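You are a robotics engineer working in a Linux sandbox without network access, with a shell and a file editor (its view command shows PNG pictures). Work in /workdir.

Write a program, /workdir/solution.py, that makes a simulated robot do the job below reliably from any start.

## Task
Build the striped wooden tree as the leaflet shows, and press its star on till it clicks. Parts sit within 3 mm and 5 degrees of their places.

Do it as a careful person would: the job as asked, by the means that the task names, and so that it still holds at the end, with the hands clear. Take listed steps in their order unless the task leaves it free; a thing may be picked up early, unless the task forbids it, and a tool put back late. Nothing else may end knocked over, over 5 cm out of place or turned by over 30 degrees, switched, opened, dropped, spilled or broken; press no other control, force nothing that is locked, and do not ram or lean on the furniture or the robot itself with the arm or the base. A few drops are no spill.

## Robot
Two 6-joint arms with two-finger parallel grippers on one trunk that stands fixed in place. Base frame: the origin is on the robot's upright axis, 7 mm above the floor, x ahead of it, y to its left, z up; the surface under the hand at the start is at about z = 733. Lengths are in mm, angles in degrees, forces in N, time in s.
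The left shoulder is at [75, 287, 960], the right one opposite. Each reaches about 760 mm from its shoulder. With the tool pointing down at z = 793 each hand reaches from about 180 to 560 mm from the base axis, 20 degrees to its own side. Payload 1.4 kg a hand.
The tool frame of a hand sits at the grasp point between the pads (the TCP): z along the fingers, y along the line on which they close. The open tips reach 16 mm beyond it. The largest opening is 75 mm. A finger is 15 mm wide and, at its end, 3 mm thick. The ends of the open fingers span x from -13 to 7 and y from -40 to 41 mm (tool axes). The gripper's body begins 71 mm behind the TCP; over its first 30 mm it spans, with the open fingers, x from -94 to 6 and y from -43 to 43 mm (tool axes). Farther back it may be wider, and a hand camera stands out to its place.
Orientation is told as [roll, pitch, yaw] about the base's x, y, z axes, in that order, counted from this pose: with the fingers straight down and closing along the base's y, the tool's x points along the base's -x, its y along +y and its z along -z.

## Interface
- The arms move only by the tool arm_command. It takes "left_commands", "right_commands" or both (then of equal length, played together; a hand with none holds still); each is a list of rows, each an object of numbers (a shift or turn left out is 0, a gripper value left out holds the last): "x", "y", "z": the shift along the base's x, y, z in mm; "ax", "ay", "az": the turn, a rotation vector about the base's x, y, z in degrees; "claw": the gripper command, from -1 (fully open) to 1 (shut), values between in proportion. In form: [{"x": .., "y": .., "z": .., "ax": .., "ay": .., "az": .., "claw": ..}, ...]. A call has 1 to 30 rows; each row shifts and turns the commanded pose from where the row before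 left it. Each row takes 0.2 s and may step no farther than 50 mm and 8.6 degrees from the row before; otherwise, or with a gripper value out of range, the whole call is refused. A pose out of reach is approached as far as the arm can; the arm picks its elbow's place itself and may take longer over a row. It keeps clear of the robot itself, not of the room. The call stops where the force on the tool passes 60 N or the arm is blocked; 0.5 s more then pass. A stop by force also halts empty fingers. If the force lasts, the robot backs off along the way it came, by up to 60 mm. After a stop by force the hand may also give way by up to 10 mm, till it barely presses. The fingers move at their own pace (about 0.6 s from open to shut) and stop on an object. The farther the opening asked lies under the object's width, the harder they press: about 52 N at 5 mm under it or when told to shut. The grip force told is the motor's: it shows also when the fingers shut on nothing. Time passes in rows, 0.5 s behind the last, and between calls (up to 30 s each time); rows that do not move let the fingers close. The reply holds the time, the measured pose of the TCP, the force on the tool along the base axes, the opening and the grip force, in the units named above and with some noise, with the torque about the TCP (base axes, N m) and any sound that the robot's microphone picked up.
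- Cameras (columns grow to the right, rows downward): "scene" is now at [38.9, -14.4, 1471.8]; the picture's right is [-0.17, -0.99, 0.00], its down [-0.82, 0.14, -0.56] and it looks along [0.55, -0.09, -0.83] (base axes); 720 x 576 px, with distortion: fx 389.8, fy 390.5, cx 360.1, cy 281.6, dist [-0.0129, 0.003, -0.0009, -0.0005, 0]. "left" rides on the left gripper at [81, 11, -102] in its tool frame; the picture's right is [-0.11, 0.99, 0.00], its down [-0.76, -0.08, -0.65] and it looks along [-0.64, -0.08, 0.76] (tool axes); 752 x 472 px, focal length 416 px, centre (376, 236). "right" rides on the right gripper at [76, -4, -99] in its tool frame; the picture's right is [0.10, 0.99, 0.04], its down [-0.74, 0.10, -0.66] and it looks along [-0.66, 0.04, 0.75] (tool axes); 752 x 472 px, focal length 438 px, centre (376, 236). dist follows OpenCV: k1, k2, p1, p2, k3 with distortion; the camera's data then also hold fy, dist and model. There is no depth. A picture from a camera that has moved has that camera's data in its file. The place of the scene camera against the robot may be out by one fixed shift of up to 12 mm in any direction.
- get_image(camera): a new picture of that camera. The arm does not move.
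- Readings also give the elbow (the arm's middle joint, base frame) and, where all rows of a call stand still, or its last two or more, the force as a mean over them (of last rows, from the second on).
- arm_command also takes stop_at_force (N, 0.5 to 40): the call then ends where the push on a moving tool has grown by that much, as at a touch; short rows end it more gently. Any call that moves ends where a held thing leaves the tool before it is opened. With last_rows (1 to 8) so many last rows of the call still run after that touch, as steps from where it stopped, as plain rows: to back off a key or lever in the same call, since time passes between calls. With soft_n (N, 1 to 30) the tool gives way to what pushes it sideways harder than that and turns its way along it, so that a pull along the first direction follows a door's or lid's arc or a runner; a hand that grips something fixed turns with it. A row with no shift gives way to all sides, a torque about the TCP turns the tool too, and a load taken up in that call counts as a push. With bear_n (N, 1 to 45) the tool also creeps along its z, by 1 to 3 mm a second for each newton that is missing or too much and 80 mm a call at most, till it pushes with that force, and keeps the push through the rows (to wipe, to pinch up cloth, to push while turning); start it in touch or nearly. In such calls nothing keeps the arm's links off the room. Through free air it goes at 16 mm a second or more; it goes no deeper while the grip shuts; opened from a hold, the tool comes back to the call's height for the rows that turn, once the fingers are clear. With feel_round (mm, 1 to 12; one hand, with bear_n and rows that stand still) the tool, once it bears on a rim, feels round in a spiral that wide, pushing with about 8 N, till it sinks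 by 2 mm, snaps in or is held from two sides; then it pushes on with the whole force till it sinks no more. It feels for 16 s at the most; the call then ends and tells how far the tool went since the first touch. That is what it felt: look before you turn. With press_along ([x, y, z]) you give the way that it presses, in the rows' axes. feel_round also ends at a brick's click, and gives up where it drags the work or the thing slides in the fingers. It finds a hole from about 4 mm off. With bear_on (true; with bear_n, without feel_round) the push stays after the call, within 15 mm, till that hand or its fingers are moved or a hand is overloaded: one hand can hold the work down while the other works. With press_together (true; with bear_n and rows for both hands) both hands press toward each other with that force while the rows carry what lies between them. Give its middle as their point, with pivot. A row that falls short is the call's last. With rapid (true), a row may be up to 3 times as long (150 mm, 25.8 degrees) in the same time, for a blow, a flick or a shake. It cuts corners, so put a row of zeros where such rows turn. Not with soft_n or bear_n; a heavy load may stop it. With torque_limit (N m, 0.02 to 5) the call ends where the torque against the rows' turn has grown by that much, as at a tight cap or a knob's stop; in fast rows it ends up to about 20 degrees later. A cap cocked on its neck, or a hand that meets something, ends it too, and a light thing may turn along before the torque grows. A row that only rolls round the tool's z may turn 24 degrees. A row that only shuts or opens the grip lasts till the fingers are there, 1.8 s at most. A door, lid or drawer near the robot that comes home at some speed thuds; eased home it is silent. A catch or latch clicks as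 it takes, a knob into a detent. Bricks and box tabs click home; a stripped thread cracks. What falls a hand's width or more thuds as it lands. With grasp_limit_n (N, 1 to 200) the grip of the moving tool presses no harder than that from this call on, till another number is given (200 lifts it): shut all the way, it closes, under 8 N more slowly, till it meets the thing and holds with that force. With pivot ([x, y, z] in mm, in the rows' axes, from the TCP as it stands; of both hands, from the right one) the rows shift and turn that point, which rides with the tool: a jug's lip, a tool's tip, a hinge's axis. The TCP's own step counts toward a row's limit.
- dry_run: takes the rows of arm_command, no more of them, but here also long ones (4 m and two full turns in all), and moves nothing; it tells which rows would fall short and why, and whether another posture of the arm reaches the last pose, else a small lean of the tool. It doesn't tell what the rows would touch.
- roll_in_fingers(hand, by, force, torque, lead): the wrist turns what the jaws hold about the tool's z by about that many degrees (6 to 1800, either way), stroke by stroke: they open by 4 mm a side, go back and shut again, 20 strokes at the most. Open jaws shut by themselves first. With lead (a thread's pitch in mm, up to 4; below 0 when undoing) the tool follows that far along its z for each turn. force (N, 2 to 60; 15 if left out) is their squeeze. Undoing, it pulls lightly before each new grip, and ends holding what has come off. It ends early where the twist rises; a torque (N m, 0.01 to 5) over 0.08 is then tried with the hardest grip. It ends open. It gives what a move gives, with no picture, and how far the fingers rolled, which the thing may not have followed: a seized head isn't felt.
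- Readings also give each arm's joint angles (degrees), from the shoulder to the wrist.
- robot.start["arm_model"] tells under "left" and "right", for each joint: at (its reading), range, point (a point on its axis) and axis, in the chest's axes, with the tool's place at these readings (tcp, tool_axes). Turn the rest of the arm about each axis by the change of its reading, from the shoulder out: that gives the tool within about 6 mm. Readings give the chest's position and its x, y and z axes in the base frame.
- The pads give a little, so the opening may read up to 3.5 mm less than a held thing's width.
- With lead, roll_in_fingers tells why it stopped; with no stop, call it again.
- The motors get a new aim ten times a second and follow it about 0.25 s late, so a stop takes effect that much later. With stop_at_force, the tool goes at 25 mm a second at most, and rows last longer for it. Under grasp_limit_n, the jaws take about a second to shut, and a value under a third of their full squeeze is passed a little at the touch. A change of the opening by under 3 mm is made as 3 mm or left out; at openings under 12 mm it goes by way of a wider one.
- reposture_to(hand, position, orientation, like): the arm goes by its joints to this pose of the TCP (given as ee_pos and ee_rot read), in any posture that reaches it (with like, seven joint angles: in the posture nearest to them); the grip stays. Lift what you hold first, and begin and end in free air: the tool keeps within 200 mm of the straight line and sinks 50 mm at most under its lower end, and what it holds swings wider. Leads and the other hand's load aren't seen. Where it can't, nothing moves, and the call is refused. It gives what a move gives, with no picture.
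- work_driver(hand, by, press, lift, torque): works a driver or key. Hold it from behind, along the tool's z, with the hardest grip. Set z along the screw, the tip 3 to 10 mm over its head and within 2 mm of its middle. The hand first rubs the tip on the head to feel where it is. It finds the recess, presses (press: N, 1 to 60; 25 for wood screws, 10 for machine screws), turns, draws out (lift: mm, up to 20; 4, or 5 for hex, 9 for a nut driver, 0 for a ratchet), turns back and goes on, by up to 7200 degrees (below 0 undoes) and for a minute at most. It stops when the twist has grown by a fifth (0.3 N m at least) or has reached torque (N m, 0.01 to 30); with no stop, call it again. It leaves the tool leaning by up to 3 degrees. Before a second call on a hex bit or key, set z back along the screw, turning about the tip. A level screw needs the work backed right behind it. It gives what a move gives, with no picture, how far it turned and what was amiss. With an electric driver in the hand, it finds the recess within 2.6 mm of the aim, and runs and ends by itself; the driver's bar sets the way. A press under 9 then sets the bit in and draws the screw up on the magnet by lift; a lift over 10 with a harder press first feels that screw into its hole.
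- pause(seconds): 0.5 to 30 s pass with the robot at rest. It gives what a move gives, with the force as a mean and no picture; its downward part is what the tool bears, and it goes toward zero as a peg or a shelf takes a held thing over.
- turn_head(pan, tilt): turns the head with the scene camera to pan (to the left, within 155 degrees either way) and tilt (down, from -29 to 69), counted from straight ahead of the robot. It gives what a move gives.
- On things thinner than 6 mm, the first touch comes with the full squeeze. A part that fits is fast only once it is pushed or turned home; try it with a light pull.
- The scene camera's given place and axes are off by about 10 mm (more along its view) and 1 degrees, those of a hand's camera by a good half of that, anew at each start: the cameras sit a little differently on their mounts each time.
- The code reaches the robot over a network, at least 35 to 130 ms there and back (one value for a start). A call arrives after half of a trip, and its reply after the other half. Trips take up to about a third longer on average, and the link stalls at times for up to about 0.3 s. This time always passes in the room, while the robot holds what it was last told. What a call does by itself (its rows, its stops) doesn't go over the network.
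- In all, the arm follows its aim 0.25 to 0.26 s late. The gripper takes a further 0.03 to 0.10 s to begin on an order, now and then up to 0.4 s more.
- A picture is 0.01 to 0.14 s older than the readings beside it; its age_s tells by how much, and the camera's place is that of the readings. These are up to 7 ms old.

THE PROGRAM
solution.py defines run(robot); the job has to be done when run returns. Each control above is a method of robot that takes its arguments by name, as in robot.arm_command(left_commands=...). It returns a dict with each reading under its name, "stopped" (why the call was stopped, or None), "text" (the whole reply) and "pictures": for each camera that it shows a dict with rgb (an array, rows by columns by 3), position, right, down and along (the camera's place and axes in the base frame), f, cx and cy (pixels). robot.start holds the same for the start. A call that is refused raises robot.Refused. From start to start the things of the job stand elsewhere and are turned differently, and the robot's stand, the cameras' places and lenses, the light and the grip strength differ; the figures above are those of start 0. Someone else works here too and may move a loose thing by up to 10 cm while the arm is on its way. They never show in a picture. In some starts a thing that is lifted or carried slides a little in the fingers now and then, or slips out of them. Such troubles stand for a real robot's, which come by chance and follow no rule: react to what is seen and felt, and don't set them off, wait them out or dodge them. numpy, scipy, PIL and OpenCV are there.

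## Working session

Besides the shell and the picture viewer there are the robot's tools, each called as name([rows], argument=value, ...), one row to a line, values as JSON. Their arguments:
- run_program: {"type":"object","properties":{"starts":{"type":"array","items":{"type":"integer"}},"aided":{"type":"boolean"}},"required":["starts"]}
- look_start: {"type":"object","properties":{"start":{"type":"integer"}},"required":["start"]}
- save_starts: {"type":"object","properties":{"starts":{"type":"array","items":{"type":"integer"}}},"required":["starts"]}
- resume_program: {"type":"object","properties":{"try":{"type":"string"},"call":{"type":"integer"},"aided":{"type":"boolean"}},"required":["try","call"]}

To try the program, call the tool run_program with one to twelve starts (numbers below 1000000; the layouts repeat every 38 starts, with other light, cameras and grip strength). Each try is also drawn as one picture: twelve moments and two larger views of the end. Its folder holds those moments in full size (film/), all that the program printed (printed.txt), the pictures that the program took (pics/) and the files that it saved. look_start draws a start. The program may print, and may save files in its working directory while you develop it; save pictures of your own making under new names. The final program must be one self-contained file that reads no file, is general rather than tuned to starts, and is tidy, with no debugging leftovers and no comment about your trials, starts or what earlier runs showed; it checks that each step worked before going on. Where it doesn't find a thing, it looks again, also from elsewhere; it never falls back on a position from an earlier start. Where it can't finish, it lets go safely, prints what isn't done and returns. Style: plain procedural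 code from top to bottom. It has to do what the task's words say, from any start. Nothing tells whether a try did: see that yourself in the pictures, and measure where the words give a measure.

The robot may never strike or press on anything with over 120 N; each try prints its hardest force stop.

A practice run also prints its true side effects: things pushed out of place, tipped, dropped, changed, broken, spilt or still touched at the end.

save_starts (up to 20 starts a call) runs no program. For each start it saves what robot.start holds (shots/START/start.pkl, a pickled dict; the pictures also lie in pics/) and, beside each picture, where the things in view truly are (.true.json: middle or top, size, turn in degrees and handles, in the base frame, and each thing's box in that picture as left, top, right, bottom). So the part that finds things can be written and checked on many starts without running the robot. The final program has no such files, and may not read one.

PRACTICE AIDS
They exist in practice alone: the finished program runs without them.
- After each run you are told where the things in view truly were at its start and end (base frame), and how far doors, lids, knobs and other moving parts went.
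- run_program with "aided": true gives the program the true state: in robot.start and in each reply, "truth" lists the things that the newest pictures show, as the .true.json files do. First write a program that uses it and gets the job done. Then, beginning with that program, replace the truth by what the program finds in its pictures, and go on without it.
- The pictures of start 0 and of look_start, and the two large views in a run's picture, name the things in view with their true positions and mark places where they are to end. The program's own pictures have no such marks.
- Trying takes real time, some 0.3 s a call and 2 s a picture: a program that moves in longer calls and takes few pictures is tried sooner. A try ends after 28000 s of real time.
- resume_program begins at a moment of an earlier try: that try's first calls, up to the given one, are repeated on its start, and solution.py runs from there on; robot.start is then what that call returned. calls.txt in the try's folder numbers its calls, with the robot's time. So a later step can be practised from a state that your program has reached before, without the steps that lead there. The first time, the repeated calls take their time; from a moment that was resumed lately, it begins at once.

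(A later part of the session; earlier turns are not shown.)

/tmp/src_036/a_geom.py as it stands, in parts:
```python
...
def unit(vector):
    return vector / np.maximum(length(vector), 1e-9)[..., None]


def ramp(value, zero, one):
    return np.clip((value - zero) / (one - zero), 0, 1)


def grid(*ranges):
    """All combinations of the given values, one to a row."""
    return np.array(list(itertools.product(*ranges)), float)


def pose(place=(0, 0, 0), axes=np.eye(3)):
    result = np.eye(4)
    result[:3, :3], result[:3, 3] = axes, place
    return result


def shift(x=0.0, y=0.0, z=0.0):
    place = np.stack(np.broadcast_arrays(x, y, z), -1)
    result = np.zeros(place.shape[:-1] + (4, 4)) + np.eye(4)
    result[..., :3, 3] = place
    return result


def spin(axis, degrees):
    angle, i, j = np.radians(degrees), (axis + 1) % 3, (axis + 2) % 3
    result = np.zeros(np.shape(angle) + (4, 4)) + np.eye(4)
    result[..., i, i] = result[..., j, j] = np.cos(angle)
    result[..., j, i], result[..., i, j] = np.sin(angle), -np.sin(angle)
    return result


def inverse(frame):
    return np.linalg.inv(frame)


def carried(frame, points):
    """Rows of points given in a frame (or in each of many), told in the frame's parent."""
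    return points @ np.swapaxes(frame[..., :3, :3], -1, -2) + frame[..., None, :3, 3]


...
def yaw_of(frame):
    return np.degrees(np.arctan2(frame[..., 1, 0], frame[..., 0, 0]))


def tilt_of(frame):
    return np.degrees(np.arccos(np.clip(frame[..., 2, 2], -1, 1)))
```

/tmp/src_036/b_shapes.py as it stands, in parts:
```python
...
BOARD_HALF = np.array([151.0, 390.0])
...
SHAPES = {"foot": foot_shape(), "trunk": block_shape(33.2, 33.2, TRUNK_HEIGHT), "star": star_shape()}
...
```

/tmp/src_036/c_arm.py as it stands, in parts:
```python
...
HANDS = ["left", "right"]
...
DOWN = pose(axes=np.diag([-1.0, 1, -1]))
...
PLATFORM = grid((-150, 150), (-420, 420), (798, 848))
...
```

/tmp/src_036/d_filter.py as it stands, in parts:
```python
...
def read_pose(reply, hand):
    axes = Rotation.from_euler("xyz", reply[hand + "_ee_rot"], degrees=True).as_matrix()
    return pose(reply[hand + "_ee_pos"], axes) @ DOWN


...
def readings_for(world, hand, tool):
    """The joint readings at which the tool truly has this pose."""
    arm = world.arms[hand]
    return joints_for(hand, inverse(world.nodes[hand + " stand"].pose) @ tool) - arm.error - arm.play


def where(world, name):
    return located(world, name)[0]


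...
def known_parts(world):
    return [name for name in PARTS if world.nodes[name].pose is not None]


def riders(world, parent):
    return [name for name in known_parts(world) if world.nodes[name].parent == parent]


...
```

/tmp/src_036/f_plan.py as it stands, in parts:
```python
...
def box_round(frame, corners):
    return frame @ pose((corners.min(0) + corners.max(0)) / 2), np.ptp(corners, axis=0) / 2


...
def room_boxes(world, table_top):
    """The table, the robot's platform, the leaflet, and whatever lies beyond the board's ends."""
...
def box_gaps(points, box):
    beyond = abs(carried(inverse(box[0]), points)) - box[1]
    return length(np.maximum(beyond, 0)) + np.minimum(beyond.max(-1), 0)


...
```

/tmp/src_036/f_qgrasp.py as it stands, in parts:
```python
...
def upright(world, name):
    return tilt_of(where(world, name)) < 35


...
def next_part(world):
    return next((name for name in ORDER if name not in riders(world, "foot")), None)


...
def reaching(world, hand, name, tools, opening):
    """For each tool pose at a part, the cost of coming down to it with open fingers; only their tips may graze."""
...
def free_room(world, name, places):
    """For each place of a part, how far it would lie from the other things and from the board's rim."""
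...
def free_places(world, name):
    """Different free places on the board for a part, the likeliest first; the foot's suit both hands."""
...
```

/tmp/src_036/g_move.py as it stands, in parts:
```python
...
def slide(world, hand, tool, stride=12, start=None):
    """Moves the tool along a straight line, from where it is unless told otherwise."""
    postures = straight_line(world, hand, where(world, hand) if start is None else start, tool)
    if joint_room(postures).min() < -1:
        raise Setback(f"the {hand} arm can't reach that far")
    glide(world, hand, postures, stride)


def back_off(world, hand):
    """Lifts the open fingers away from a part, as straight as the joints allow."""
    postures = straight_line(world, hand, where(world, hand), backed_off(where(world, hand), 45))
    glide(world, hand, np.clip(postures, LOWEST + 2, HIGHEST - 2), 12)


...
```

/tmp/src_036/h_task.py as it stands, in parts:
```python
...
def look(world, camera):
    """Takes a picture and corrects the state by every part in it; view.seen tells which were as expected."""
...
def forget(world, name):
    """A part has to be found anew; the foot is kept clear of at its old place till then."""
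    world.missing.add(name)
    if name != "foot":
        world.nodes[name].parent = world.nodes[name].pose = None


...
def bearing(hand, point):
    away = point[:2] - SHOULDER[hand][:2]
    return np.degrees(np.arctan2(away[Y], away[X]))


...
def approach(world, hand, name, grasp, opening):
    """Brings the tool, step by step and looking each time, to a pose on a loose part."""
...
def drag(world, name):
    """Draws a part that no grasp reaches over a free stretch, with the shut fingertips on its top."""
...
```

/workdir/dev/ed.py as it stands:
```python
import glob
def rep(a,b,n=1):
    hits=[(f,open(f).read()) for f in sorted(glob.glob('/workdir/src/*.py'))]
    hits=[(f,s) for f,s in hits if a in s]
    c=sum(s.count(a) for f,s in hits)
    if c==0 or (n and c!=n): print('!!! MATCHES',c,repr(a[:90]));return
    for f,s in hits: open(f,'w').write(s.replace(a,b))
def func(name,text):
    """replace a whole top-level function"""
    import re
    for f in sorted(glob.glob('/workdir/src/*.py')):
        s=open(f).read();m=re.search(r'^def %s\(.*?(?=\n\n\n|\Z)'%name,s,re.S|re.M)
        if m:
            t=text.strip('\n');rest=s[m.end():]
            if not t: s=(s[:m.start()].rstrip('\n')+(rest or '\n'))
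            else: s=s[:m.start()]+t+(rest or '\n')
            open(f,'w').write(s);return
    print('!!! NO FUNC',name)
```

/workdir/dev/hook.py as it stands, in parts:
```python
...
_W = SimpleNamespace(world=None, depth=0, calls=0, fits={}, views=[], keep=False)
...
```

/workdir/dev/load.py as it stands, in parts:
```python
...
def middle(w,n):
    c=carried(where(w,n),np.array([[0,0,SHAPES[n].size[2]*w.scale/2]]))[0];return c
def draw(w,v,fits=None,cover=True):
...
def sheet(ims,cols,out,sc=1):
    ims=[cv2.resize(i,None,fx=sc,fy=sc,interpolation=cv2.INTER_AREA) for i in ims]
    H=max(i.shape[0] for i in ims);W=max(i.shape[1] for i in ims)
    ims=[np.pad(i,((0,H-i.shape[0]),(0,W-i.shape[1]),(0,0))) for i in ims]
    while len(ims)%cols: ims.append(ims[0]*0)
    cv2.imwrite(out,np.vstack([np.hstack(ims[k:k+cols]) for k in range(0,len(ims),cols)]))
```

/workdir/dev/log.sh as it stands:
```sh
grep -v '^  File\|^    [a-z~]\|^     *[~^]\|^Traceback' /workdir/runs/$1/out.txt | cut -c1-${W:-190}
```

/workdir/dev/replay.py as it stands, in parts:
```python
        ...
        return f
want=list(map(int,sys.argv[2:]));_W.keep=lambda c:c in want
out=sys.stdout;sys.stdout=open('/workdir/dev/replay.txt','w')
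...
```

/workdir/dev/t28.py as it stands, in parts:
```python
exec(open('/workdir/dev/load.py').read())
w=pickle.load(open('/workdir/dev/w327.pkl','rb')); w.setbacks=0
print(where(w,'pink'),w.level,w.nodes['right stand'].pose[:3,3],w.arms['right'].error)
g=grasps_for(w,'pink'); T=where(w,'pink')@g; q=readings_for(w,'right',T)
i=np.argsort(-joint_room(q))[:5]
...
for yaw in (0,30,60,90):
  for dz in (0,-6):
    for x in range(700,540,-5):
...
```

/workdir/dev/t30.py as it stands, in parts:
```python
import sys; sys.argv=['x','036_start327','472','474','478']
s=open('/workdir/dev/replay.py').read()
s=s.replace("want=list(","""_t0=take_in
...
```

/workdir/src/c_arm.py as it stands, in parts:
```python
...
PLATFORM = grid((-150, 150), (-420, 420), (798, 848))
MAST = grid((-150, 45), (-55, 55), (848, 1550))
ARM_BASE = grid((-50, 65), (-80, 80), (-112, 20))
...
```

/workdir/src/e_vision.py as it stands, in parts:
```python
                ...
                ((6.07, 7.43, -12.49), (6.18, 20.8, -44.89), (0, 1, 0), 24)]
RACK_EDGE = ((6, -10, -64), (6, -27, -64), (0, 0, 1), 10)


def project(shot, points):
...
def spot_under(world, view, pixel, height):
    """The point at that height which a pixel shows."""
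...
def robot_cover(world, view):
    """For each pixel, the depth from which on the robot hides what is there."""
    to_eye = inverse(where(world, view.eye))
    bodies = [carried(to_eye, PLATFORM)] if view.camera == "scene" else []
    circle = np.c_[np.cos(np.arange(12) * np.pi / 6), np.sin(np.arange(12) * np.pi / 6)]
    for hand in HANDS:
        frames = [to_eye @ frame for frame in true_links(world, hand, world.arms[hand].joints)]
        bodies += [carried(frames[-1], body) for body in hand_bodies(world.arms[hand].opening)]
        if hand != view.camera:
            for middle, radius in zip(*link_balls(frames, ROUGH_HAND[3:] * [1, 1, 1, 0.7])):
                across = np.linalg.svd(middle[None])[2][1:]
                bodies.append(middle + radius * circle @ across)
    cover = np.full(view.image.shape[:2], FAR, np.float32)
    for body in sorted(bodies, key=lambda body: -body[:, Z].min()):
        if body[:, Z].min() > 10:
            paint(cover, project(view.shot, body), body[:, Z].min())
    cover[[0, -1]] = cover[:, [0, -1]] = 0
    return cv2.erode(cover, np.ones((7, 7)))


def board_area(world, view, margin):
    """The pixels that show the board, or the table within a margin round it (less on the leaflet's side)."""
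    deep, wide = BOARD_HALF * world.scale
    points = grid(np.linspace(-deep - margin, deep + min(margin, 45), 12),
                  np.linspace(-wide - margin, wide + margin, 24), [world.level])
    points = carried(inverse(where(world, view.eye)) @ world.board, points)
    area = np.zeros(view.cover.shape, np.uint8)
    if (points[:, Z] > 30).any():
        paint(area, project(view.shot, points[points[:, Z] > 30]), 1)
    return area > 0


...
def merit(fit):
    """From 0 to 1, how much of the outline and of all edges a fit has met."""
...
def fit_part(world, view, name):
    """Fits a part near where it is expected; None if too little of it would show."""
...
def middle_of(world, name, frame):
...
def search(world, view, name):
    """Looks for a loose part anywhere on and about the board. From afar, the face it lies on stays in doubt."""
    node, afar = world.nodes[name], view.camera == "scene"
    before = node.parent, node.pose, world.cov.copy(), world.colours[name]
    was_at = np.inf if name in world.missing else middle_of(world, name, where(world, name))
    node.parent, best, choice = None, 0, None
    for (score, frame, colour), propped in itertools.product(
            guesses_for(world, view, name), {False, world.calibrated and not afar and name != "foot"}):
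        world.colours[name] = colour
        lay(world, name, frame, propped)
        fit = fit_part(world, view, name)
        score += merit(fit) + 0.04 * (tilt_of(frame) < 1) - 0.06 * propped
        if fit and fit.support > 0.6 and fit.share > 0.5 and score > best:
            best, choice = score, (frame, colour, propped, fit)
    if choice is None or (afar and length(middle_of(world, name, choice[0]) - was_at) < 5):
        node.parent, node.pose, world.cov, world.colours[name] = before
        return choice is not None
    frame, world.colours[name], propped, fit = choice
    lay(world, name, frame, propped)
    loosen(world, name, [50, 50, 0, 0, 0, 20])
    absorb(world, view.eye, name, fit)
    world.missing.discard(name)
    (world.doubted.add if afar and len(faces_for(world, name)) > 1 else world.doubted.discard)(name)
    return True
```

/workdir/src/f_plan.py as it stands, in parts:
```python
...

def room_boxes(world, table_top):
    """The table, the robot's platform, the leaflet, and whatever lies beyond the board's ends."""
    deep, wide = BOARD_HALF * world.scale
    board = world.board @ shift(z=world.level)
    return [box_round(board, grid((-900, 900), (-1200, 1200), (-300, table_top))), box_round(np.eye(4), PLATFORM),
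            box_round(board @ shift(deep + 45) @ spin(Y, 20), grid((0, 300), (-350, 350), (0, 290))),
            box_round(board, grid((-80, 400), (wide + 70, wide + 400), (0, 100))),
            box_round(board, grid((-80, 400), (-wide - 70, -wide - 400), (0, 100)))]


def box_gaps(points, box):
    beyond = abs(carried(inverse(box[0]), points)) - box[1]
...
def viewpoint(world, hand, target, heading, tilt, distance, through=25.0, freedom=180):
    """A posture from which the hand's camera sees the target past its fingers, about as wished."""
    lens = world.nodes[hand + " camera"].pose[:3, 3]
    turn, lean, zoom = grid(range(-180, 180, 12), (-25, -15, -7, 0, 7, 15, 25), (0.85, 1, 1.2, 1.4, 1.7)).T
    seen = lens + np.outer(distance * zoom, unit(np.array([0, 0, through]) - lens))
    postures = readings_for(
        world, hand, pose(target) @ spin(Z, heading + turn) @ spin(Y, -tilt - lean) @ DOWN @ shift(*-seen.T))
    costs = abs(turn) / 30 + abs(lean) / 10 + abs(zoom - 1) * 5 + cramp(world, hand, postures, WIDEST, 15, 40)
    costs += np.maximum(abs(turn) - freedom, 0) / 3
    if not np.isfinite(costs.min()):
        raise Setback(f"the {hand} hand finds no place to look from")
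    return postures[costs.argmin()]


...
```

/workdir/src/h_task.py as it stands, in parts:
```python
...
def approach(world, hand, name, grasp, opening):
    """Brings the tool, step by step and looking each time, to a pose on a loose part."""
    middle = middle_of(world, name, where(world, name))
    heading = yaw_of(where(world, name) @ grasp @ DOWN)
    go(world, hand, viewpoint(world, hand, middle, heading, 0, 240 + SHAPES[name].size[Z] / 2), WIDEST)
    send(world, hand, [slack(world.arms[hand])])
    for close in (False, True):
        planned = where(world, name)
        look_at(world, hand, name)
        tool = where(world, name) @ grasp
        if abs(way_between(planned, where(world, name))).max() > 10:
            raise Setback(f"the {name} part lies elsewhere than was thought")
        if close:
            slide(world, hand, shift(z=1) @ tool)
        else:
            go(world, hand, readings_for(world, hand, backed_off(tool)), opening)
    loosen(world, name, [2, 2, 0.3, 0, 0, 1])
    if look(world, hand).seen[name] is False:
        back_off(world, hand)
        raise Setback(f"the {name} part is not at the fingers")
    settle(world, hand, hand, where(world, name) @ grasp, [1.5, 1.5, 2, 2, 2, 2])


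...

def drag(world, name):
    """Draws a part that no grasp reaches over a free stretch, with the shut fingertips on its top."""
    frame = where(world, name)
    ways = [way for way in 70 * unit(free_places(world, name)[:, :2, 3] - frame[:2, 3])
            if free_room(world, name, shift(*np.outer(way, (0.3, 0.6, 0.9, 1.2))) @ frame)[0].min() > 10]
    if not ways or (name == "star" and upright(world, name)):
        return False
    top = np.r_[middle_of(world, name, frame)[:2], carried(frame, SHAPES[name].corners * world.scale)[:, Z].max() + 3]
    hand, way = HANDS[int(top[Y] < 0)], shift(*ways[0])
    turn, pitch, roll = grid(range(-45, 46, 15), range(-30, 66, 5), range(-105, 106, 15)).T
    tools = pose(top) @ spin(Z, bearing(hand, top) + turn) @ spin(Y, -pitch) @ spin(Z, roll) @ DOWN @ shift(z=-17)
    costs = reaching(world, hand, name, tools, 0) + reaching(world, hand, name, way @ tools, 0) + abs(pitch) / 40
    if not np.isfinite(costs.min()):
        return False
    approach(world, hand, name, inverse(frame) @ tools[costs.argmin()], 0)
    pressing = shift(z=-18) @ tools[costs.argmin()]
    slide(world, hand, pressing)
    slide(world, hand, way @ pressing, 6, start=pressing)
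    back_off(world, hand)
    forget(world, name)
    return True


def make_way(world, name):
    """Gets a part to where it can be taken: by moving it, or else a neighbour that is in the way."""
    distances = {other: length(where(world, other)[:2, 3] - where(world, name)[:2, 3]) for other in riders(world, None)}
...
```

```bash
cd /workdir && cat > /tmp/e2.py <<'E'
exec(open('/workdir/dev/ed.py').read())
rep('''    bodies = [carried(to_eye, PLATFORM)] if view.camera == "scene" else []
''','''    bodies = list(carried(to_eye @ where(world, "left stand"), PLATFORM_TILES))
''')
rep('''MAST = grid(''','''PLATFORM_TILES = grid(range(-120, 121, 60), range(-390, 391, 60), [848])[:, None] + grid((-34, 34), (-34, 34), (-15, 0))
MAST = grid(''')
rep('''deep + min(margin, 45), 12)''','''deep + min(margin, 45 + 60 * world.setbacks), 12)''')
rep('''    costs += np.maximum(abs(turn) - freedom, 0) / 3
''','''    sight = np.linspace(target, carried(tools, lens[None])[:, 0], 15, axis=1)
    past_platform = box_gaps(sight, box_round(np.eye(4), PLATFORM)).min(1)
    costs += np.maximum(abs(turn) - freedom, 0) / 3 + 6 * ramp(past_platform, 70, 0)
''')
rep('''    postures = readings_for(
        world, hand, pose(target) @ spin(Z, heading + turn) @ spin(Y, -tilt - lean) @ DOWN @ shift(*-seen.T))
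''','''    tools = pose(target) @ spin(Z, heading + turn) @ spin(Y, -tilt - lean) @ DOWN @ shift(*-seen.T)
    postures = readings_for(world, hand, tools)
''')
rep('''    heading = yaw_of(where(world, name) @ grasp @ DOWN)
''','''    heading = yaw_of(where(world, name) @ grasp @ DOWN) + world.dice.uniform(-20, 20) * min(world.setbacks, 5)
''')
func('room_boxes','''def room_boxes(world, table_top):
    """The table, the robot's platform, the leaflet, and whatever lies beyond the board's ends."""
    deep, wide = BOARD_HALF * world.scale
    board, leaflet = world.board @ shift(z=world.level), deep + 45
    for name in {"foot", next_part(world)} & set(riders(world, None)):  # where a part lies, the leaflet doesn't stand
        leaflet = max(leaflet, carried(inverse(board) @ where(world, name), SHAPES[name].corners)[:, X].max() + 25)
    return [box_round(board, grid((-900, 900), (-1200, 1200), (-300, table_top))), box_round(np.eye(4), PLATFORM),
            box_round(board @ shift(leaflet) @ spin(Y, 20), grid((0, 300), (-350, 350), (0, 290))),
            box_round(board, grid((-80, 400), (wide + 70, wide + 400), (0, 100))),
            box_round(board, grid((-80, 400), (-wide - 70, -wide - 400), (0, 100)))]
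''')
func('drag','''def drag(world, name):
    """Draws a part that no grasp reaches over a free stretch, with the shut fingertips behind it or else on its top."""
    frame = where(world, name)
    ways = [way for way in 70 * unit(free_places(world, name)[:, :2, 3] - frame[:2, 3])
            if free_room(world, name, shift(*np.outer(way, (0.3, 0.6, 0.9, 1.2))) @ frame)[0].min() > 10]
    if not ways or (name == "star" and upright(world, name)):
        return False
    top = np.r_[middle_of(world, name, frame)[:2], carried(frame, SHAPES[name].corners * world.scale)[:, Z].max() + 3]
    hand, way = HANDS[int(top[Y] < 0)], np.r_[ways[0], 0]
    behind = -way / (abs(way @ frame[:3, :3]) / (SHAPES[name].size / 2 + 9)).max()
    hook, turn, pitch, roll = grid((0, 1), range(-45, 46, 15), range(-30, 66, 5), range(-105, 106, 15)).T
    tools = (shift(*(top + np.outer(hook, behind)).T) @ spin(Z, bearing(hand, top) + turn) @ spin(Y, -pitch)
             @ spin(Z, roll) @ DOWN @ shift(z=-17))
    costs = reaching(world, hand, name, tools, 0) + reaching(world, hand, name, pose(way) @ tools, 0)
    costs += abs(pitch) / 40 + 5 * (1 - hook)
    if not np.isfinite(costs.min()):
        return False
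    approach(world, hand, name, inverse(frame) @ tools[costs.argmin()], 0)
    pressing = shift(z=-18) @ where(world, hand)
    slide(world, hand, pressing)
    slide(world, hand, pose(way) @ pressing, 6, start=pressing)
    back_off(world, hand)
    forget(world, name)
    return True
''')
E
python /tmp/e2.py; python dev/t28.py | tail -8; cat > dev/t32.py <<'E'
# re-do a recorded look with the new code: t32.py run call name
import sys; A=sys.argv[1:]; sys.argv=['x',A[0],*A[2:]]
s=open('/workdir/dev/replay.py').read()
s=s.replace("want=list(","""_tv=take_view; SAVED=[]
def take_view(w,c):
    r=w.robot; w.robot=None; w0=copy.deepcopy(w) if _W.calls+1 in want else None; w.robot=r
    v=_tv(w,c)
    if w0: SAVED.append((_W.calls,w0,c,v.shot))
    return v
want=list(""")
exec(s)
for c,w0,cam,shot in SAVED: pickle.dump((w0,cam,shot,A[1]),open('/workdir/dev/case_%s_%d.pkl'%(A[0],c),'wb'))
E
cat > dev/t33.py <<'E'
exec(open('/workdir/dev/load.py').read())
ims=[]
for f in sorted(glob.glob('/workdir/dev/case_'+(sys.argv[1] if len(sys.argv)>1 else '')+'*.pkl')):
    w,cam,shot,n=pickle.load(open(f,'rb')); w.robot=SimpleNamespace(get_image=lambda camera:{'pictures':{cam:shot}})
    forget(w,n); v=look(w,cam); r=search(w,v,n)
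    print(f[13:],r,r and (where(w,n)[:3,3],round(float(yaw_of(where(w,n)))),round(float(tilt_of(where(w,n))))),w.level,where(w,'left stand')[:3,3],where(w,'right stand')[:3,3])
    im=draw(w,v,{n:fit_part(w,v,n)} if r else {}); ims.append(im if cam=='scene' else im[::-1,::-1])
sheet(ims,3,'/workdir/dev/a.png',.65)
E
(python dev/t32.py 036_start334 orange 230 233 243 298 & python dev/t32.py 036_start327 pink 499 502 & python dev/t32.py 031_start299 teal 190 & wait); W=150 sh dev/log.sh 036_start333 | awk '$1>=385 && $1<=400'; python dev/t33.py
```

```text
0 0 700 0.1691511870896513
0 -6 700 2.025100365370096
30 0 700 0.45666267099623203
30 -6 700 3.706987031128315
60 0 700 6.181312090201554
60 -6 700 9.119663747425967
90 0 700 14.245498039171215
90 -6 680 22.399085657352735
 385   668 fingers 0 22.8 60.2
 386   670 slid [-0.9  0.1 -3.8  0.1  0.2  0. ] F [0.0, 0.5, -0.5]
 387   670 look right 1 pink:0.87/1 inhand [-0.2  0.2 19.1]
 387   670 thread right pink
 387   670  line_up right pink
 389   675   >>> [('stopped', 'stopped in row 11 (right hand): the held thing left the tool; the commanded pose is now the measured one'), ('heard', '
 389   675   SETBACK stopped in row 11 (right hand): the held thing left the tool
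 390   676 forget pink
 393   681 look scene 9 !cream:0.43/0 
 393   681 search scene pink True (array([ 465.7, -200.9,  750.9]), 133, 180)
 393   681 make_way pink
 393   681  move pink
 393   681  drag pink
 393   681   approach right pink
 395   689    forget pink
 396   689    look right 1  
 396   689    search right pink True (array([ 470.2, -207.8,  732.7]), 128, 1)
 396   689    SETBACK the pink part lies elsewhere than was thought
 398   693 look scene 11  
 398   693 make_way pink
 398   693  move pink
 398   693   approach right pink
case_031_start299_190.pkl True (array([ 446.73, -381.87,  767.49]), 171, 179) 750.018138249215 [-0.49  0.59 -1.  ] [ 4.04  0.03 -1.85]
case_036_start327_499.pkl True (array([ 653.69, -301.  ,  765.24]), 145, 175) 747.8431515199586 [ 9.31 -3.14 -3.79] [ 9.37 -5.38  1.29]
case_036_start327_502.pkl True (array([ 667.77, -313.34,  743.27]), 140, 0) 747.8391501449312 [ 9.19 -3.09 -3.88] [ 9.25 -5.38  1.24]
case_036_start334_230.pkl True (array([210.84, 396.7 , 753.91]), 11, 1) 753.8790078740137 [-6.11  2.2   0.35] [6.17 4.31 0.96]
case_036_start334_233.pkl False False 753.846618371295 [-6.12  2.2   0.34] [6.15 4.27 1.  ]
case_036_start334_243.pkl False False 753.8497184450881 [-6.05  2.29  0.34] [6.16 4.28 1.04]
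case_036_start334_298.pkl True (array([216.52, 395.77, 728.62]), 11, 12) 753.8573092787075 [-6.67  3.05  0.34] [5.53 4.76 1.07]
```

View /workdir/dev/a.png

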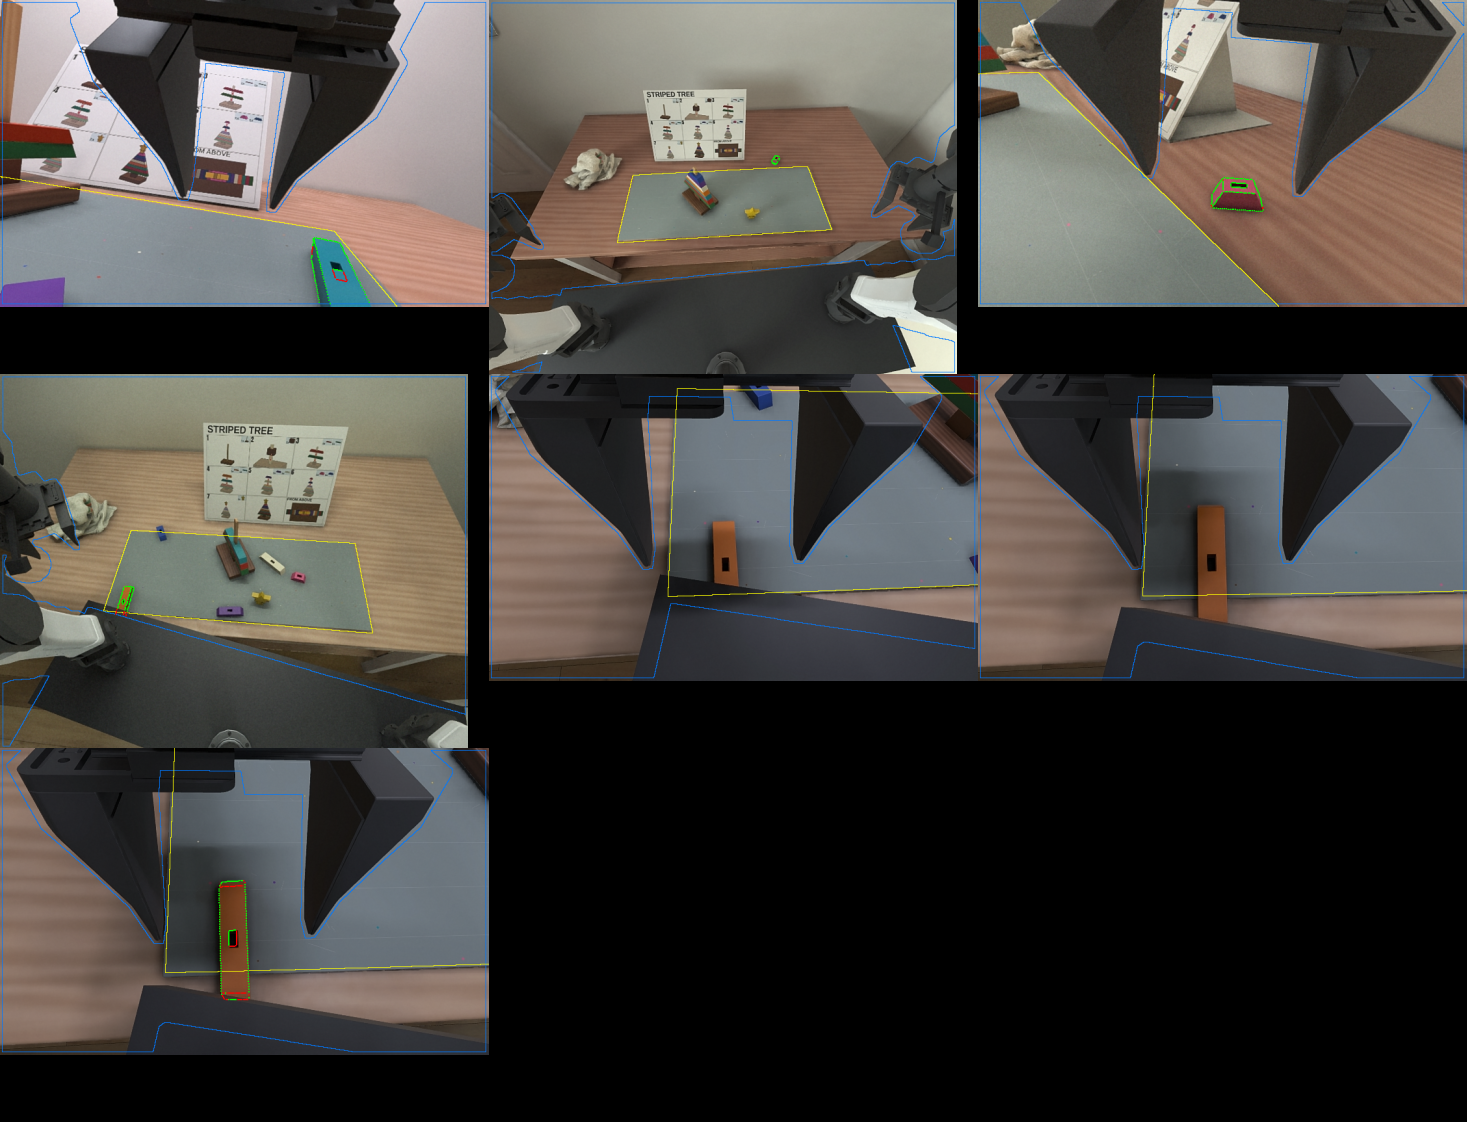

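```bash
cd /workdir && cat > /tmp/t.py <<'E'
exec(open('/workdir/dev/load.py').read())
for c,px in ((230,(136,348)),(233,(751-263,471-309)),(243,(751-220,471-359)),(298,(751-220,471-366))):
    w,cam,shot,n=pickle.load(open('/workdir/dev/case_036_start334_%d.pkl'%c,'rb')); w.robot=SimpleNamespace(get_image=lambda camera:{'pictures':{cam:shot}})
    v=look(w,cam)
    print(c,where(w,v.eye)[:3,3],[spot_under(w,v,np.array(px),h)[:2] for h in (828,848,868)])
    print(where(w,'left')[:3,3],read_pose(w.reply,'left')[:3,3],w.arms['left'].error,w.arms['right'].error)
print({n:middle(w,n) for n in known_parts(w)})
E
python /tmp/t.py; grep -n "PLATFORM" src/*.py
```

```text
230 [  40.08   25.04 1436.75] [array([173.81, 456.11]), array([169.42, 441.95]), array([165.03, 427.79])]
[ 213.97  452.91 1022.97] [ 214.6  442.2 1021.7] [-0.29  0.15 -0.25 -2.08 -1.17  0.44] [-0.32  0.18  0.38  0.95  0.22 -2.54]
233 [ 118.27  394.35 1044.16] [array([175.29, 444.83]), array([170.01, 440.16]), array([164.74, 435.49])]
[175.36 398.1  916.94] [172.2 388.1 920. ] [-0.3   0.13 -0.27 -2.14 -1.13  0.47] [-0.32  0.19  0.37  0.95  0.22 -2.54]
243 [ 172.54  400.35 1006.49] [array([165.57, 445.46]), array([166.35, 440.4 ]), array([167.13, 435.35])]
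[206.76 399.71 871.25] [204.5 391.3 875.9] [-0.3   0.12 -0.29 -2.18 -1.09  0.5 ] [-0.32  0.19  0.36  0.96  0.22 -2.54]
298 [ 174.6   399.96 1007.08] [array([165.93, 445.36]), array([166.9 , 440.29]), array([167.87, 435.22])]
[209.03 399.49 871.9 ] [206.2 391.2 877.2] [-0.35  0.14 -0.32 -2.41 -0.94  0.57] [-0.34  0.2   0.35  0.96  0.22 -2.55]
{'foot': array([441.86, 117.85, 853.55]), 'trunk': array([441.4 , 117.88, 788.62]), 'green': array([441.49, 117.85, 809.44]), 'red': array([441.85, 117.34, 826.55]), 'teal': array([442.21, 117.29, 844.1 ]), 'cream': array([456.99,   0.1 , 761.57]), 'purple': array([266.44,  87.69, 762.34]), 'blue': array([479.93, 392.03, 760.64]), 'pink': array([427.61, -87.42, 761.92]), 'star': array([320.1 ,  11.53, 785.87])}
src/c_arm.py:15:PLATFORM = grid((-150, 150), (-420, 420), (798, 848))
src/c_arm.py:16:PLATFORM_TILES = grid(range(-120, 121, 60), range(-390, 391, 60), [848])[:, None] + grid((-34, 34), (-34, 34), (-15, 0))
src/e_vision.py:56:    bodies = list(carried(to_eye @ where(world, "left stand"), PLATFORM_TILES))
src/f_plan.py:32:    return [box_round(board, grid((-900, 900), (-1200, 1200), (-300, table_top))), box_round(np.eye(4), PLATFORM),
src/f_plan.py:75:    body = [box_round(np.eye(4), corners) for corners in (PLATFORM, MAST, SHOULDER[hand] + ARM_BASE)]
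src/f_plan.py:149:    past_platform = box_gaps(sight, box_round(np.eye(4), PLATFORM)).min(1)
src/g_move.py:42:    gaps = box_gaps(carried(tools, balls[:, :3]), box_round(np.eye(4), PLATFORM)) - balls[:, 3]
```

```bash
cd /workdir && cat > /tmp/e3.py <<'E'
exec(open('/workdir/dev/ed.py').read())
rep('''to_eye @ where(world, "left stand"), PLATFORM_TILES''','to_eye, PLATFORM_TILES')
rep('''PLATFORM_TILES = grid(range(-120, 121, 60), range(-390, 391, 60), [848])[:, None] + grid((-34, 34), (-34, 34), (-15, 0))
''','')
rep('''RACK_EDGE = ((6, -10, -64), (6, -27, -64), (0, 0, 1), 10)
''','''RACK_EDGE = ((6, -10, -64), (6, -27, -64), (0, 0, 1), 10)
PLATFORM_TILES = grid(range(-136, 137, 68), range(-408, 409, 68), [850])[:, None] + grid((-34, 34), (-34, 34), (-8, 8))
''')
rep('''        if fit and fit.support > 0.6 and fit.share > 0.5 and score > best:
            best, choice = score, (frame, colour, propped, fit)
''','''        if fit and fit.support > 0.6 and score > best:
            best, choice = score, (frame, colour, propped, fit) if fit.share > 0.5 else None
''')
E
python /tmp/e3.py; python - <<'E'
s=open('/workdir/dev/t33.py').read()
s=s.replace("ims=[]","""ims=[]
if os.environ.get('V'):
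    _f=fit_part;_g=guesses_for
    def guesses_for(*a):
        r=_g(*a);print([round(x[0],2) for x in r]);return r
    def fit_part(w,v,m):
        r=_f(w,v,m)
        if m==n: print('   ',where(w,m)[:3,3],round(float(yaw_of(where(w,m)))),round(float(tilt_of(where(w,m)))),r and np.array([merit(r),r.support,r.share,r.surprise]))
        return r""",1)
open('/workdir/dev/t33.py','w').write(s)
E
V=1 python dev/t33.py
```

```text
[0.41, 0.38, 0.37, 0.34]
    [ 452.49 -371.88  761.93] -10 90 [ 0.86  0.81  0.34 27.72]
    [ 452.49 -371.88  761.93] -10 90 [ 0.89  0.85  0.33 18.64]
    [ 447.86 -381.79  767.6 ] 170 180 [0.83 0.86 0.55 0.16]
    [ 447.86 -381.79  767.6 ] 170 180 [0.83 0.86 0.55 0.05]
    [ 451.25 -389.3   761.93] 170 90 [0.65 0.72 0.67 2.91]
    [ 451.25 -389.3   761.93] 170 90 [0.66 0.72 0.66 1.78]
    [ 452.53 -382.89  750.02] 170 0 [1.   1.   0.5  0.73]
    [ 452.53 -382.89  750.02] 170 0 [1.   1.   0.5  0.66]
case_031_start299_190.pkl False False 750.0231848285616 [-0.49  0.59 -1.  ] [ 4.05  0.03 -1.86]
[0.65, 0.65, 0.63, 0.62]
    [ 654.32 -302.22  765.25] 150 180 [0.99 1.   1.   2.29]
    [ 661.94 -307.06  747.84] 140 0 [0.94 0.91 1.   1.38]
    [ 648.73 -308.89  759.64] 140 90 [0.9  0.92 1.   0.37]
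    [ 663.58 -299.46  759.64] -40 90 [0.81 0.76 1.   0.37]
case_036_start327_499.pkl True (array([ 653.69, -301.  ,  765.24]), 145, 175) 747.8431515199586 [ 9.31 -3.14 -3.79] [ 9.37 -5.38  1.29]
    [ 653.69 -301.    765.24] 145 175 [1.   1.   1.   0.81]
[0.64, 0.52, 0.51, 0.5, 0.5, 0.49, 0.47]
    [ 659.25 -319.44  747.84] 140 0 [0.94 0.92 1.   8.53]
    [ 659.25 -319.44  747.84] 140 0 [0.94 0.92 1.   1.68]
    [ 648.79 -330.92  759.64] 160 90 [ 0.46  0.43  1.   26.3 ]
    [ 648.79 -330.92  759.64] 160 90 [ 0.5   0.44  1.   15.78]
    [ 660.85 -317.42  759.64] -20 90 [0.36 0.38 1.   3.33]
    [ 660.85 -317.42  759.64] -20 90 [0.36 0.26 1.   6.66]
    [ 660.56 -316.71  759.64] -70 90 [ 0.39  0.41  1.   12.76]
    [ 660.56 -316.71  759.64] -70 90 [0.4  0.35 1.   5.15]
    [ 647.22 -330.38  759.64] 110 90 [0.33 0.32 1.   3.13]
    [ 647.22 -330.38  759.64] 110 90 [ 0.53  0.48  1.   14.69]
    [ 656.24 -318.68  765.25] 140 180 [0.4  0.21 1.   5.09]
    [ 656.24 -318.68  765.25] 140 180 [0.5  0.36 1.   3.47]
    [ 655.55 -319.42  765.25] 20 180 [ 0.45  0.34  1.   23.25]
    [ 655.55 -319.42  765.25] 20 180 [0.38 0.31 1.   4.76]
case_036_start327_502.pkl True (array([ 667.77, -313.34,  743.27]), 140, 0) 747.8391501449312 [ 9.19 -3.09 -3.88] [ 9.25 -5.38  1.24]
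    [ 667.77 -313.34  743.27] 140 0 [0.94 0.92 1.   0.86]
[0.52, 0.52, 0.51, 0.49, 0.4, 0.4, 0.4, 0.4, 0.38]
    [208.   386.51 765.37] -170 90 [0.86 0.89 0.6  4.73]
    [212.08 397.69 753.88] 10 0 [1.   1.   0.56 0.1 ]
    [211.12 404.17 765.37] 10 90 [0.75 0.72 0.56 2.44]
    [206.02 396.72 770.83] 10 180 [0.87 0.84 0.59 0.09]
    [ 201.37 -208.83  765.37] 90 90 [0.31 0.32 0.92 2.15]
    [ 212.64 -207.04  770.83] 100 180 [0.39 0.33 0.86 0.17]
    [ 212.5  -218.38  753.88] 90 0 [0.38 0.35 0.87 2.34]
    [ 221.72 -202.28  765.37] -80 90 [0.25 0.18 0.89 0.53]
    [ 201.08 -213.7   765.37] 90 90 [0.25 0.26 1.   0.48]
case_036_start334_230.pkl True (array([210.82, 396.67, 753.92]), 11, 1) 753.8790729520733 [-6.11  2.2   0.35] [6.17 4.31 0.96]
    [210.82 396.67 753.92] 11 1 [1.   1.   0.56 0.01]
[0.4, 0.37, 0.36, 0.34, 0.3, 0.3]
    [213.08 398.76 753.85] 10 0 [1.   1.   0.53 0.16]
    [213.08 398.76 753.85] 10 0 [1.   1.   0.53 0.11]
    [206.31 397.77 770.8 ] 10 180 [0.97 1.   0.65 9.6 ]
    [206.31 397.77 770.8 ] 10 180 [0.97 1.   0.65 1.77]
    [107.28 520.01 765.34] -80 90 [0.46 0.22 0.45 0.52]
    [107.28 520.01 765.34] -80 90 [0.5  0.28 0.49 0.23]
    [ 90.44 518.12 765.34] 100 90 [0.6  0.38 0.41 0.59]
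    [ 90.44 518.12 765.34] 100 90 [0.71 0.57 0.43 0.56]
    [208.02 403.26 765.34] 10 90 [ 0.4   0.27  0.55 23.13]
    [208.02 403.26 765.34] 10 90 [0.33 0.32 0.56 4.95]
    [210.96 386.57 765.34] -170 90 [ 0.44  0.34  0.49 23.85]
    [210.96 386.57 765.34] -170 90 [0.47 0.39 0.51 4.83]
case_036_start334_233.pkl True (array([210.61, 397.27, 754.12]), 11, 1) 753.8486906119248 [-6.1   2.2   0.33] [6.16 4.26 1.  ]
    [210.61 397.27 754.12] 11 1 [1.   1.   0.53 0.02]
[0.61, 0.59, 0.56, 0.53, 0.45, 0.45]
    [203.59 396.67 753.85] 10 0 [1.   1.   0.7  0.39]
    [203.59 396.67 753.85] 10 0 [1.   1.   0.7  0.25]
    [212.76 398.29 753.85] 10 0 [1.   1.   0.7  0.22]
    [212.76 398.29 753.85] 10 0 [1.   1.   0.7  0.12]
    [199.87 396.02 770.81] 10 180 [0.89 0.94 0.77 0.17]
    [199.87 396.02 770.81] 10 180 [0.88 0.94 0.77 0.11]
    [211.13 398.   770.81] 10 180 [0.97 0.99 0.8  9.05]
    [211.13 398.   770.81] 10 180 [0.97 0.99 0.8  1.49]
    [207.91 409.94 765.34] 10 90 [0.4  0.32 0.76 0.54]
    [207.91 409.94 765.34] 10 90 [0.3  0.14 0.76 1.43]
    [210.31 393.14 765.34] -170 90 [0.46 0.42 0.75 0.87]
    [210.31 393.14 765.34] -170 90 [0.09 0.11 0.71 9.37]
case_036_start334_243.pkl True (array([209.58, 397.27, 754.32]), 11, 0) 753.852550320579 [-6.11  2.28  0.33] [6.14 4.27 1.04]
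    [209.58 397.27 754.32] 11 0 [1.   1.   0.7  0.05]
[0.63, 0.61, 0.58, 0.56, 0.47, 0.47]
    [204.07 396.53 753.94] 10 0 [1.   1.   0.72 0.41]
    [204.07 396.53 753.94] 10 0 [1.   1.   0.72 0.3 ]
    [213.78 398.14 753.94] 10 0 [1.   1.   0.72 0.23]
    [213.78 398.14 753.94] 10 0 [1.   1.   0.72 0.12]
    [200.88 395.99 770.9 ] 10 180 [0.89 0.94 0.78 0.22]
    [200.88 395.99 770.9 ] 10 180 [0.89 0.94 0.78 0.13]
    [208.89 397.33 770.9 ] 10 180 [0.94 0.96 0.81 9.66]
    [208.89 397.33 770.9 ] 10 180 [0.95 0.96 0.82 1.58]
    [208.96 409.82 765.44] 10 90 [0.4  0.35 0.77 0.25]
    [208.96 409.82 765.44] 10 90 [0.08 0.08 0.73 2.7 ]
    [210.82 392.93 765.44] -170 90 [ 0.4   0.26  0.82 26.77]
    [210.82 392.93 765.44] -170 90 [0.31 0.3  0.76 1.5 ]
case_036_start334_298.pkl True (array([210.42, 396.67, 753.78]), 11, 2) 753.9374806710229 [-6.09  2.59  0.38] [5.91 4.31 1.15]
    [210.42 396.67 753.78] 11 2 [1.   1.   0.72 0.  ]
```

```bash
cd /workdir && cat > /tmp/e4.py <<'E'
exec(open('/workdir/dev/ed.py').read())
rep('''        if fit and fit.support > 0.6 and score > best:
            best, choice = score, (frame, colour, propped, fit) if fit.share > 0.5 else None
''','''        if fit and fit.support > 0.6 and fit.share > 0.4 and score > best:
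            best, choice = score, (frame, colour, propped, fit)
''')
E
python /tmp/e4.py; W=150 sh dev/log.sh 036_start307 | awk '$1>=108 && $1<=142 || $1>=186 && $1<=197 || $1>=298 && $1<=308' | grep -v Trying; echo; W=150 sh dev/log.sh 036_start335 | awk '$1>=100 && $1<=111'; echo;  W=150 sh dev/log.sh 036_start327 | awk '$1>=385 && $1<=447'
```

```text
 109   184   settled trunk True [-0.2  0.6  0.7 -0.2  0.  -0.1]
 110   184   look left 7 trunk:0.67/12 inhand [11.9 -0.1 21.1] post [ 1.1  0.6  6.5 -1.1 -5.1 -0.6]
 111   184   look right 7 !trunk:0.51/6 inhand [11.9 -0.1 21.1] post [ 1.   0.4  6.5 -1.1 -5.1 -0.5]
 112   186   settled trunk True [-0.6  0.6 -0.  -0.6 -0.3 -0.6]
 113   186   look left 8 trunk:0.66/2 inhand [11.9 -0.1 21.6] post [-0.8  1.1  6.8 -1.6 -3.6 -0.7]
 114   186   look right 7 !trunk:0.77/27 inhand [11.9 -0.1 21.6] post [-0.9  1.   6.7 -1.6 -3.6 -0.6]
 114   186  dip left trunk
 118   190  look left 6 trunk:1.00/14 inhand [12.1 -0.1 25.1] post [ 10.5   9.    7.    7.2 -13.1  -0. ]
 119   190  look right 6 !foot:0.45/32 trunk:0.88/10 inhand [12.  -0.1 26.8] post [ 12.    9.8   6.4   8.7 -16.   -0. ]
 119   190  SETBACK the foot is not where it was
 120   196  slid [-0.6  0.7  2.9 -0.5 -0.1  0. ] F [-1.9, 0.6, -1.3]
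 123   203 look scene 10  inhand [12.  -0.1 26.8] post [-0.6  0.7 33.3 -0.5 -0.1  0.1]
 123   203 thread left trunk
 123   203  line_up left trunk
 125   209   look left 9 trunk:0.94/6 inhand [11.9  0.  24.7] post [-2.7 -1.2 33.7 -3.   2.7 -0.5]
 126   209   look right 7 trunk:1.00/14 inhand [11.6  0.1 26.5] post [-1.6 -0.8 32.3 -1.3 -0.2 -0.3]
 127   212   slid [ 0.9 -1.2 -3.5 -0.3 -0.   0. ] F [0.6, -2.1, 0.5]
 130   216   settled trunk True [ 0.5  0.2 -1.7  0.4 -0.4  0.3]
 131   216   look left 8 trunk:0.92/4 inhand [11.7  0.1 26.6] post [ 1.6  2.5  6.   1.4 -5.1  0.2]
 132   216   look right 7 trunk:0.98/5 inhand [11.8  0.1 27.1] post [ 1.1  2.   4.9  0.3 -3.7  0.2]
 134   219   settled trunk True [-0.5  0.4 -0.3 -0.3 -0.3 -0.4]
 135   219   look left 8 !trunk:0.55/23 inhand [11.8  0.1 27.2] post [-1.4 -0.2  6.8 -1.6 -2.2 -0.5]
 136   219   look right 6 !trunk:0.37/10 inhand [11.2 -0.2 18.4] post [-6.7 -2.9 13.3 -8.5 11.  -0.1]
 137   223   slid [-1.  -1.3  0.3 -0.6  0.4 -0.3] F [-0.2, -0.5, 0.0]
 138   225   settled trunk True [-0.1  0.1  0.8 -0.5  0.5 -0.2]
 139   225   look left 6 trunk:0.61/4 inhand [11.7 -0.2 20.2] post [ 0.6  0.4  5.9 -1.3 -3.8 -0.4]
 140   225   look right 5 !foot:0.81/44 !trunk:0.47/9 inhand [11.7 -0.2 20.2] post [ 0.6  0.4  5.9 -1.3 -3.8 -0.4]
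 140   225   SETBACK the foot is not where it was
 187   284   settled trunk True [ 0.1  0.4  0.1 -0.3 -0.1 -0.4]
 188   284   look left 7 trunk:0.64/3 inhand [11.8 -0.1 21.4] post [-0.   0.   6.3 -0.5 -3.9 -0.8]
 189   284   look right 6 !trunk:0.51/20 inhand [11.8 -0.1 21.4] post [-0.1 -0.1  6.3 -0.5 -3.9 -0.7]
 189   284  dip left trunk
 193   288  look left 6 trunk:0.98/12 inhand [12.  -0.  24.9] post [ 11.3   8.3   7.4   7.9 -13.1  -0.6]
 194   288  look right 6 !foot:0.33/18 trunk:0.92/9 inhand [11.9  0.  26.9] post [ 12.6   9.    6.1   8.9 -15.1  -0.7]
 194   288  SETBACK the foot is not where it was
 195   294  slid [ 0.5  0.4  4.2 -0.2 -0.3 -0. ] F [-1.6, 1.1, -0.4]
 299   487 look scene 10 !trunk:0.28/0 
 299   487 approach right red
 302   492  look right 3  
 303   494  fingers 42 43.0 0.1
 305   498  look right 2 !red:0.02/2 
 305   498  search right red False 
 305   498  forget red
 305   498  SETBACK the red part is not where it was

 101   175   wiggle left trunk
 104   180   settled trunk True [ 0.  -1.3 -0.9 -2.3  1.9 -1.5]
 105   180  look left 7 trunk:0.99/0 inhand [ 0.3 11.8 25.8] post [ -0.   -1.6 -14.7  -2.5   2.3  -1.6]
 106   180  look right 6 trunk:0.86/1 inhand [ 0.4 11.8 25.7] post [  0.   -1.6 -14.5  -2.3   2.3  -0.3]
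 106   180  lead_down left trunk
 107   183   slid [-0.2 -2.  29.1 -3.4 -0.4 -0.2] F [-1.8, 4.5, 12.6]
 107   183  let_go left trunk
 108   185    >>> [('heard', 'thud')]
 108   185   fingers 52 52.4 0.0
 109   187  forget trunk
 110   187  look right 5  

 385   695   look left 3 blue:0.76/2 inhand [-3.4 -0.2 17.7] post [-1.5 -1.3  4.4 -0.  -3.5 -0.9]
 386   695   look right 9 blue:0.84/5 inhand [-3.4 -0.2 17.5] post [-1.6 -1.7  5.1  0.2 -3.7 -0.6]
 391   702   settled blue True [ 0.3 -0.4 -1.2 -0.7 -0.9 -0.7]
 392   702   look left 4 blue:0.78/2 inhand [-3.  -0.1 17.7] post [ 0.5 -0.2  5.3 -1.7 -2.6 -0.7]
 393   702   look right 9 blue:0.84/6 inhand [-3.4 -0.1 17.4] post [-0.1 -0.8  6.2 -1.5 -2.8 -0.6]
 397   708   settled blue True [ 0.6 -0.4 -1.8 -0.5 -1.  -0.6]
 398   708   look left 4 blue:0.92/1 inhand [-3.2 -0.1 18.3] post [ 0.2 -0.4  4.2 -2.5 -1.6 -0.9]
 399   708   look right 9 blue:0.84/15 inhand [-3.  -0.2 18. ] post [ 0.2 -0.5  5.  -2.2 -2.  -0.7]
 400   710   settled blue True [ 0.3  0.3 -1.1 -0.3 -0.6 -0.7]
 401   710   look left 3 blue:0.77/2 inhand [-2.8 -0.1 17.7] post [ 0.3  2.   5.9 -0.9 -3.2 -0.7]
 402   710   look right 9 blue:0.85/2 inhand [-2.6 -0.2 17.7] post [ 0.6  1.9  6.2 -0.6 -3.3 -0.5]
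 403   712   settled blue True [ 0.3  0.  -2.5 -0.5 -1.1 -0.5]
 404   712   look left 4 blue:0.92/1 inhand [-2.4 -0.2 18.5] post [-0.5 -0.6  3.8 -2.4 -1.7 -0.6]
 405   712   look right 9 blue:0.84/12 inhand [-2.6 -0.2 18.1] post [-0.7 -0.8  4.5 -2.1 -2.1 -0.5]
 406   714   settled blue True [ 0.3  0.4 -1.5 -0.3 -0.8 -0.5]
 407   714   look left 3 blue:0.76/0 inhand [-3.  -0.1 17.7] post [ 0.1  1.4  5.9 -1.  -3.1 -0.7]
 408   714   look right 9 blue:0.85/3 inhand [-2.4 -0.2 17.7] post [ 0.5  1.5  6.1 -0.7 -3.3 -0.5]
 417   726   settled blue True [-0.   0.3  3.1 -0.6  0.1 -0.5]
 418   726   look left 3 blue:0.90/1 inhand [-2.2 -0.2 18.4] post [-0.7 -0.6  8.9 -2.3 -0.5 -0.7]
 419   726   look right 9 blue:0.84/13 inhand [-2.4 -0.2 18.1] post [-1.3 -1.   9.9 -2.  -0.9 -0.6]
 429   739   settled blue False [ 1.  -0.7 -2.4 -0.1 -0.4 -0.3]
 429   739   SETBACK the blue part does not come in line with the post
 432   746 look scene 9 !cream:0.55/12 inhand [-2.6 -0.2 18.2] post [ 0.5 -0.1  4.1 -1.3 -2.3 -0.4]
 432   746 thread left blue
 432   746  line_up left blue
 435   754   look left 3 blue:0.84/0 inhand [-2.  -0.2 18.5] post [-0.3  1.4 30.2 -0.5  0.2 -0. ]
 436   754   look right 9 blue:0.83/12 inhand [-2.6 -0.2 18.2] post [-1.8  0.1 31.8 -0.2 -0.2  0.1]
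 437   759   slid [ 0.1 -0.6 -5.6 -0.1  0.1 -0. ] F [2.4, -3.2, 0.5]
 440   763   settled blue True [ 0.3  0.1 -1.  -0.1 -0.5 -0.2]
 441   763   look left 3 blue:0.83/0 inhand [-2.  -0.2 18.5] post [ 0.1  0.5  4.4 -1.3 -1.8 -0.6]
 442   763   look right 9 blue:0.85/11 inhand [-1.7 -0.2 18.3] post [ 0.2  0.2  5.1 -0.9 -2.2 -0.3]
 442   763  dip left blue
 444   764  look left 3 blue:0.87/0 !cream:0.51/1 inhand [-1.4 -0.3 18.5] post [  2.    0.2 -14.3   0.2  -0.4  -0.2]
 445   764  look right 9 blue:0.83/7 inhand [-2.1 -0.2 18.3] post [  0.9  -0.5 -13.5   0.5  -0.7  -0.1]
 445   764  lead_down left blue
 446   768   slid [ 1.6 -0.1 27.  -0.4 -2.1 -0. ] F [-3.1, -2.2, 13.8]
 446   768  let_go left blue
 447   769   fingers 44 43.8 0.1
```

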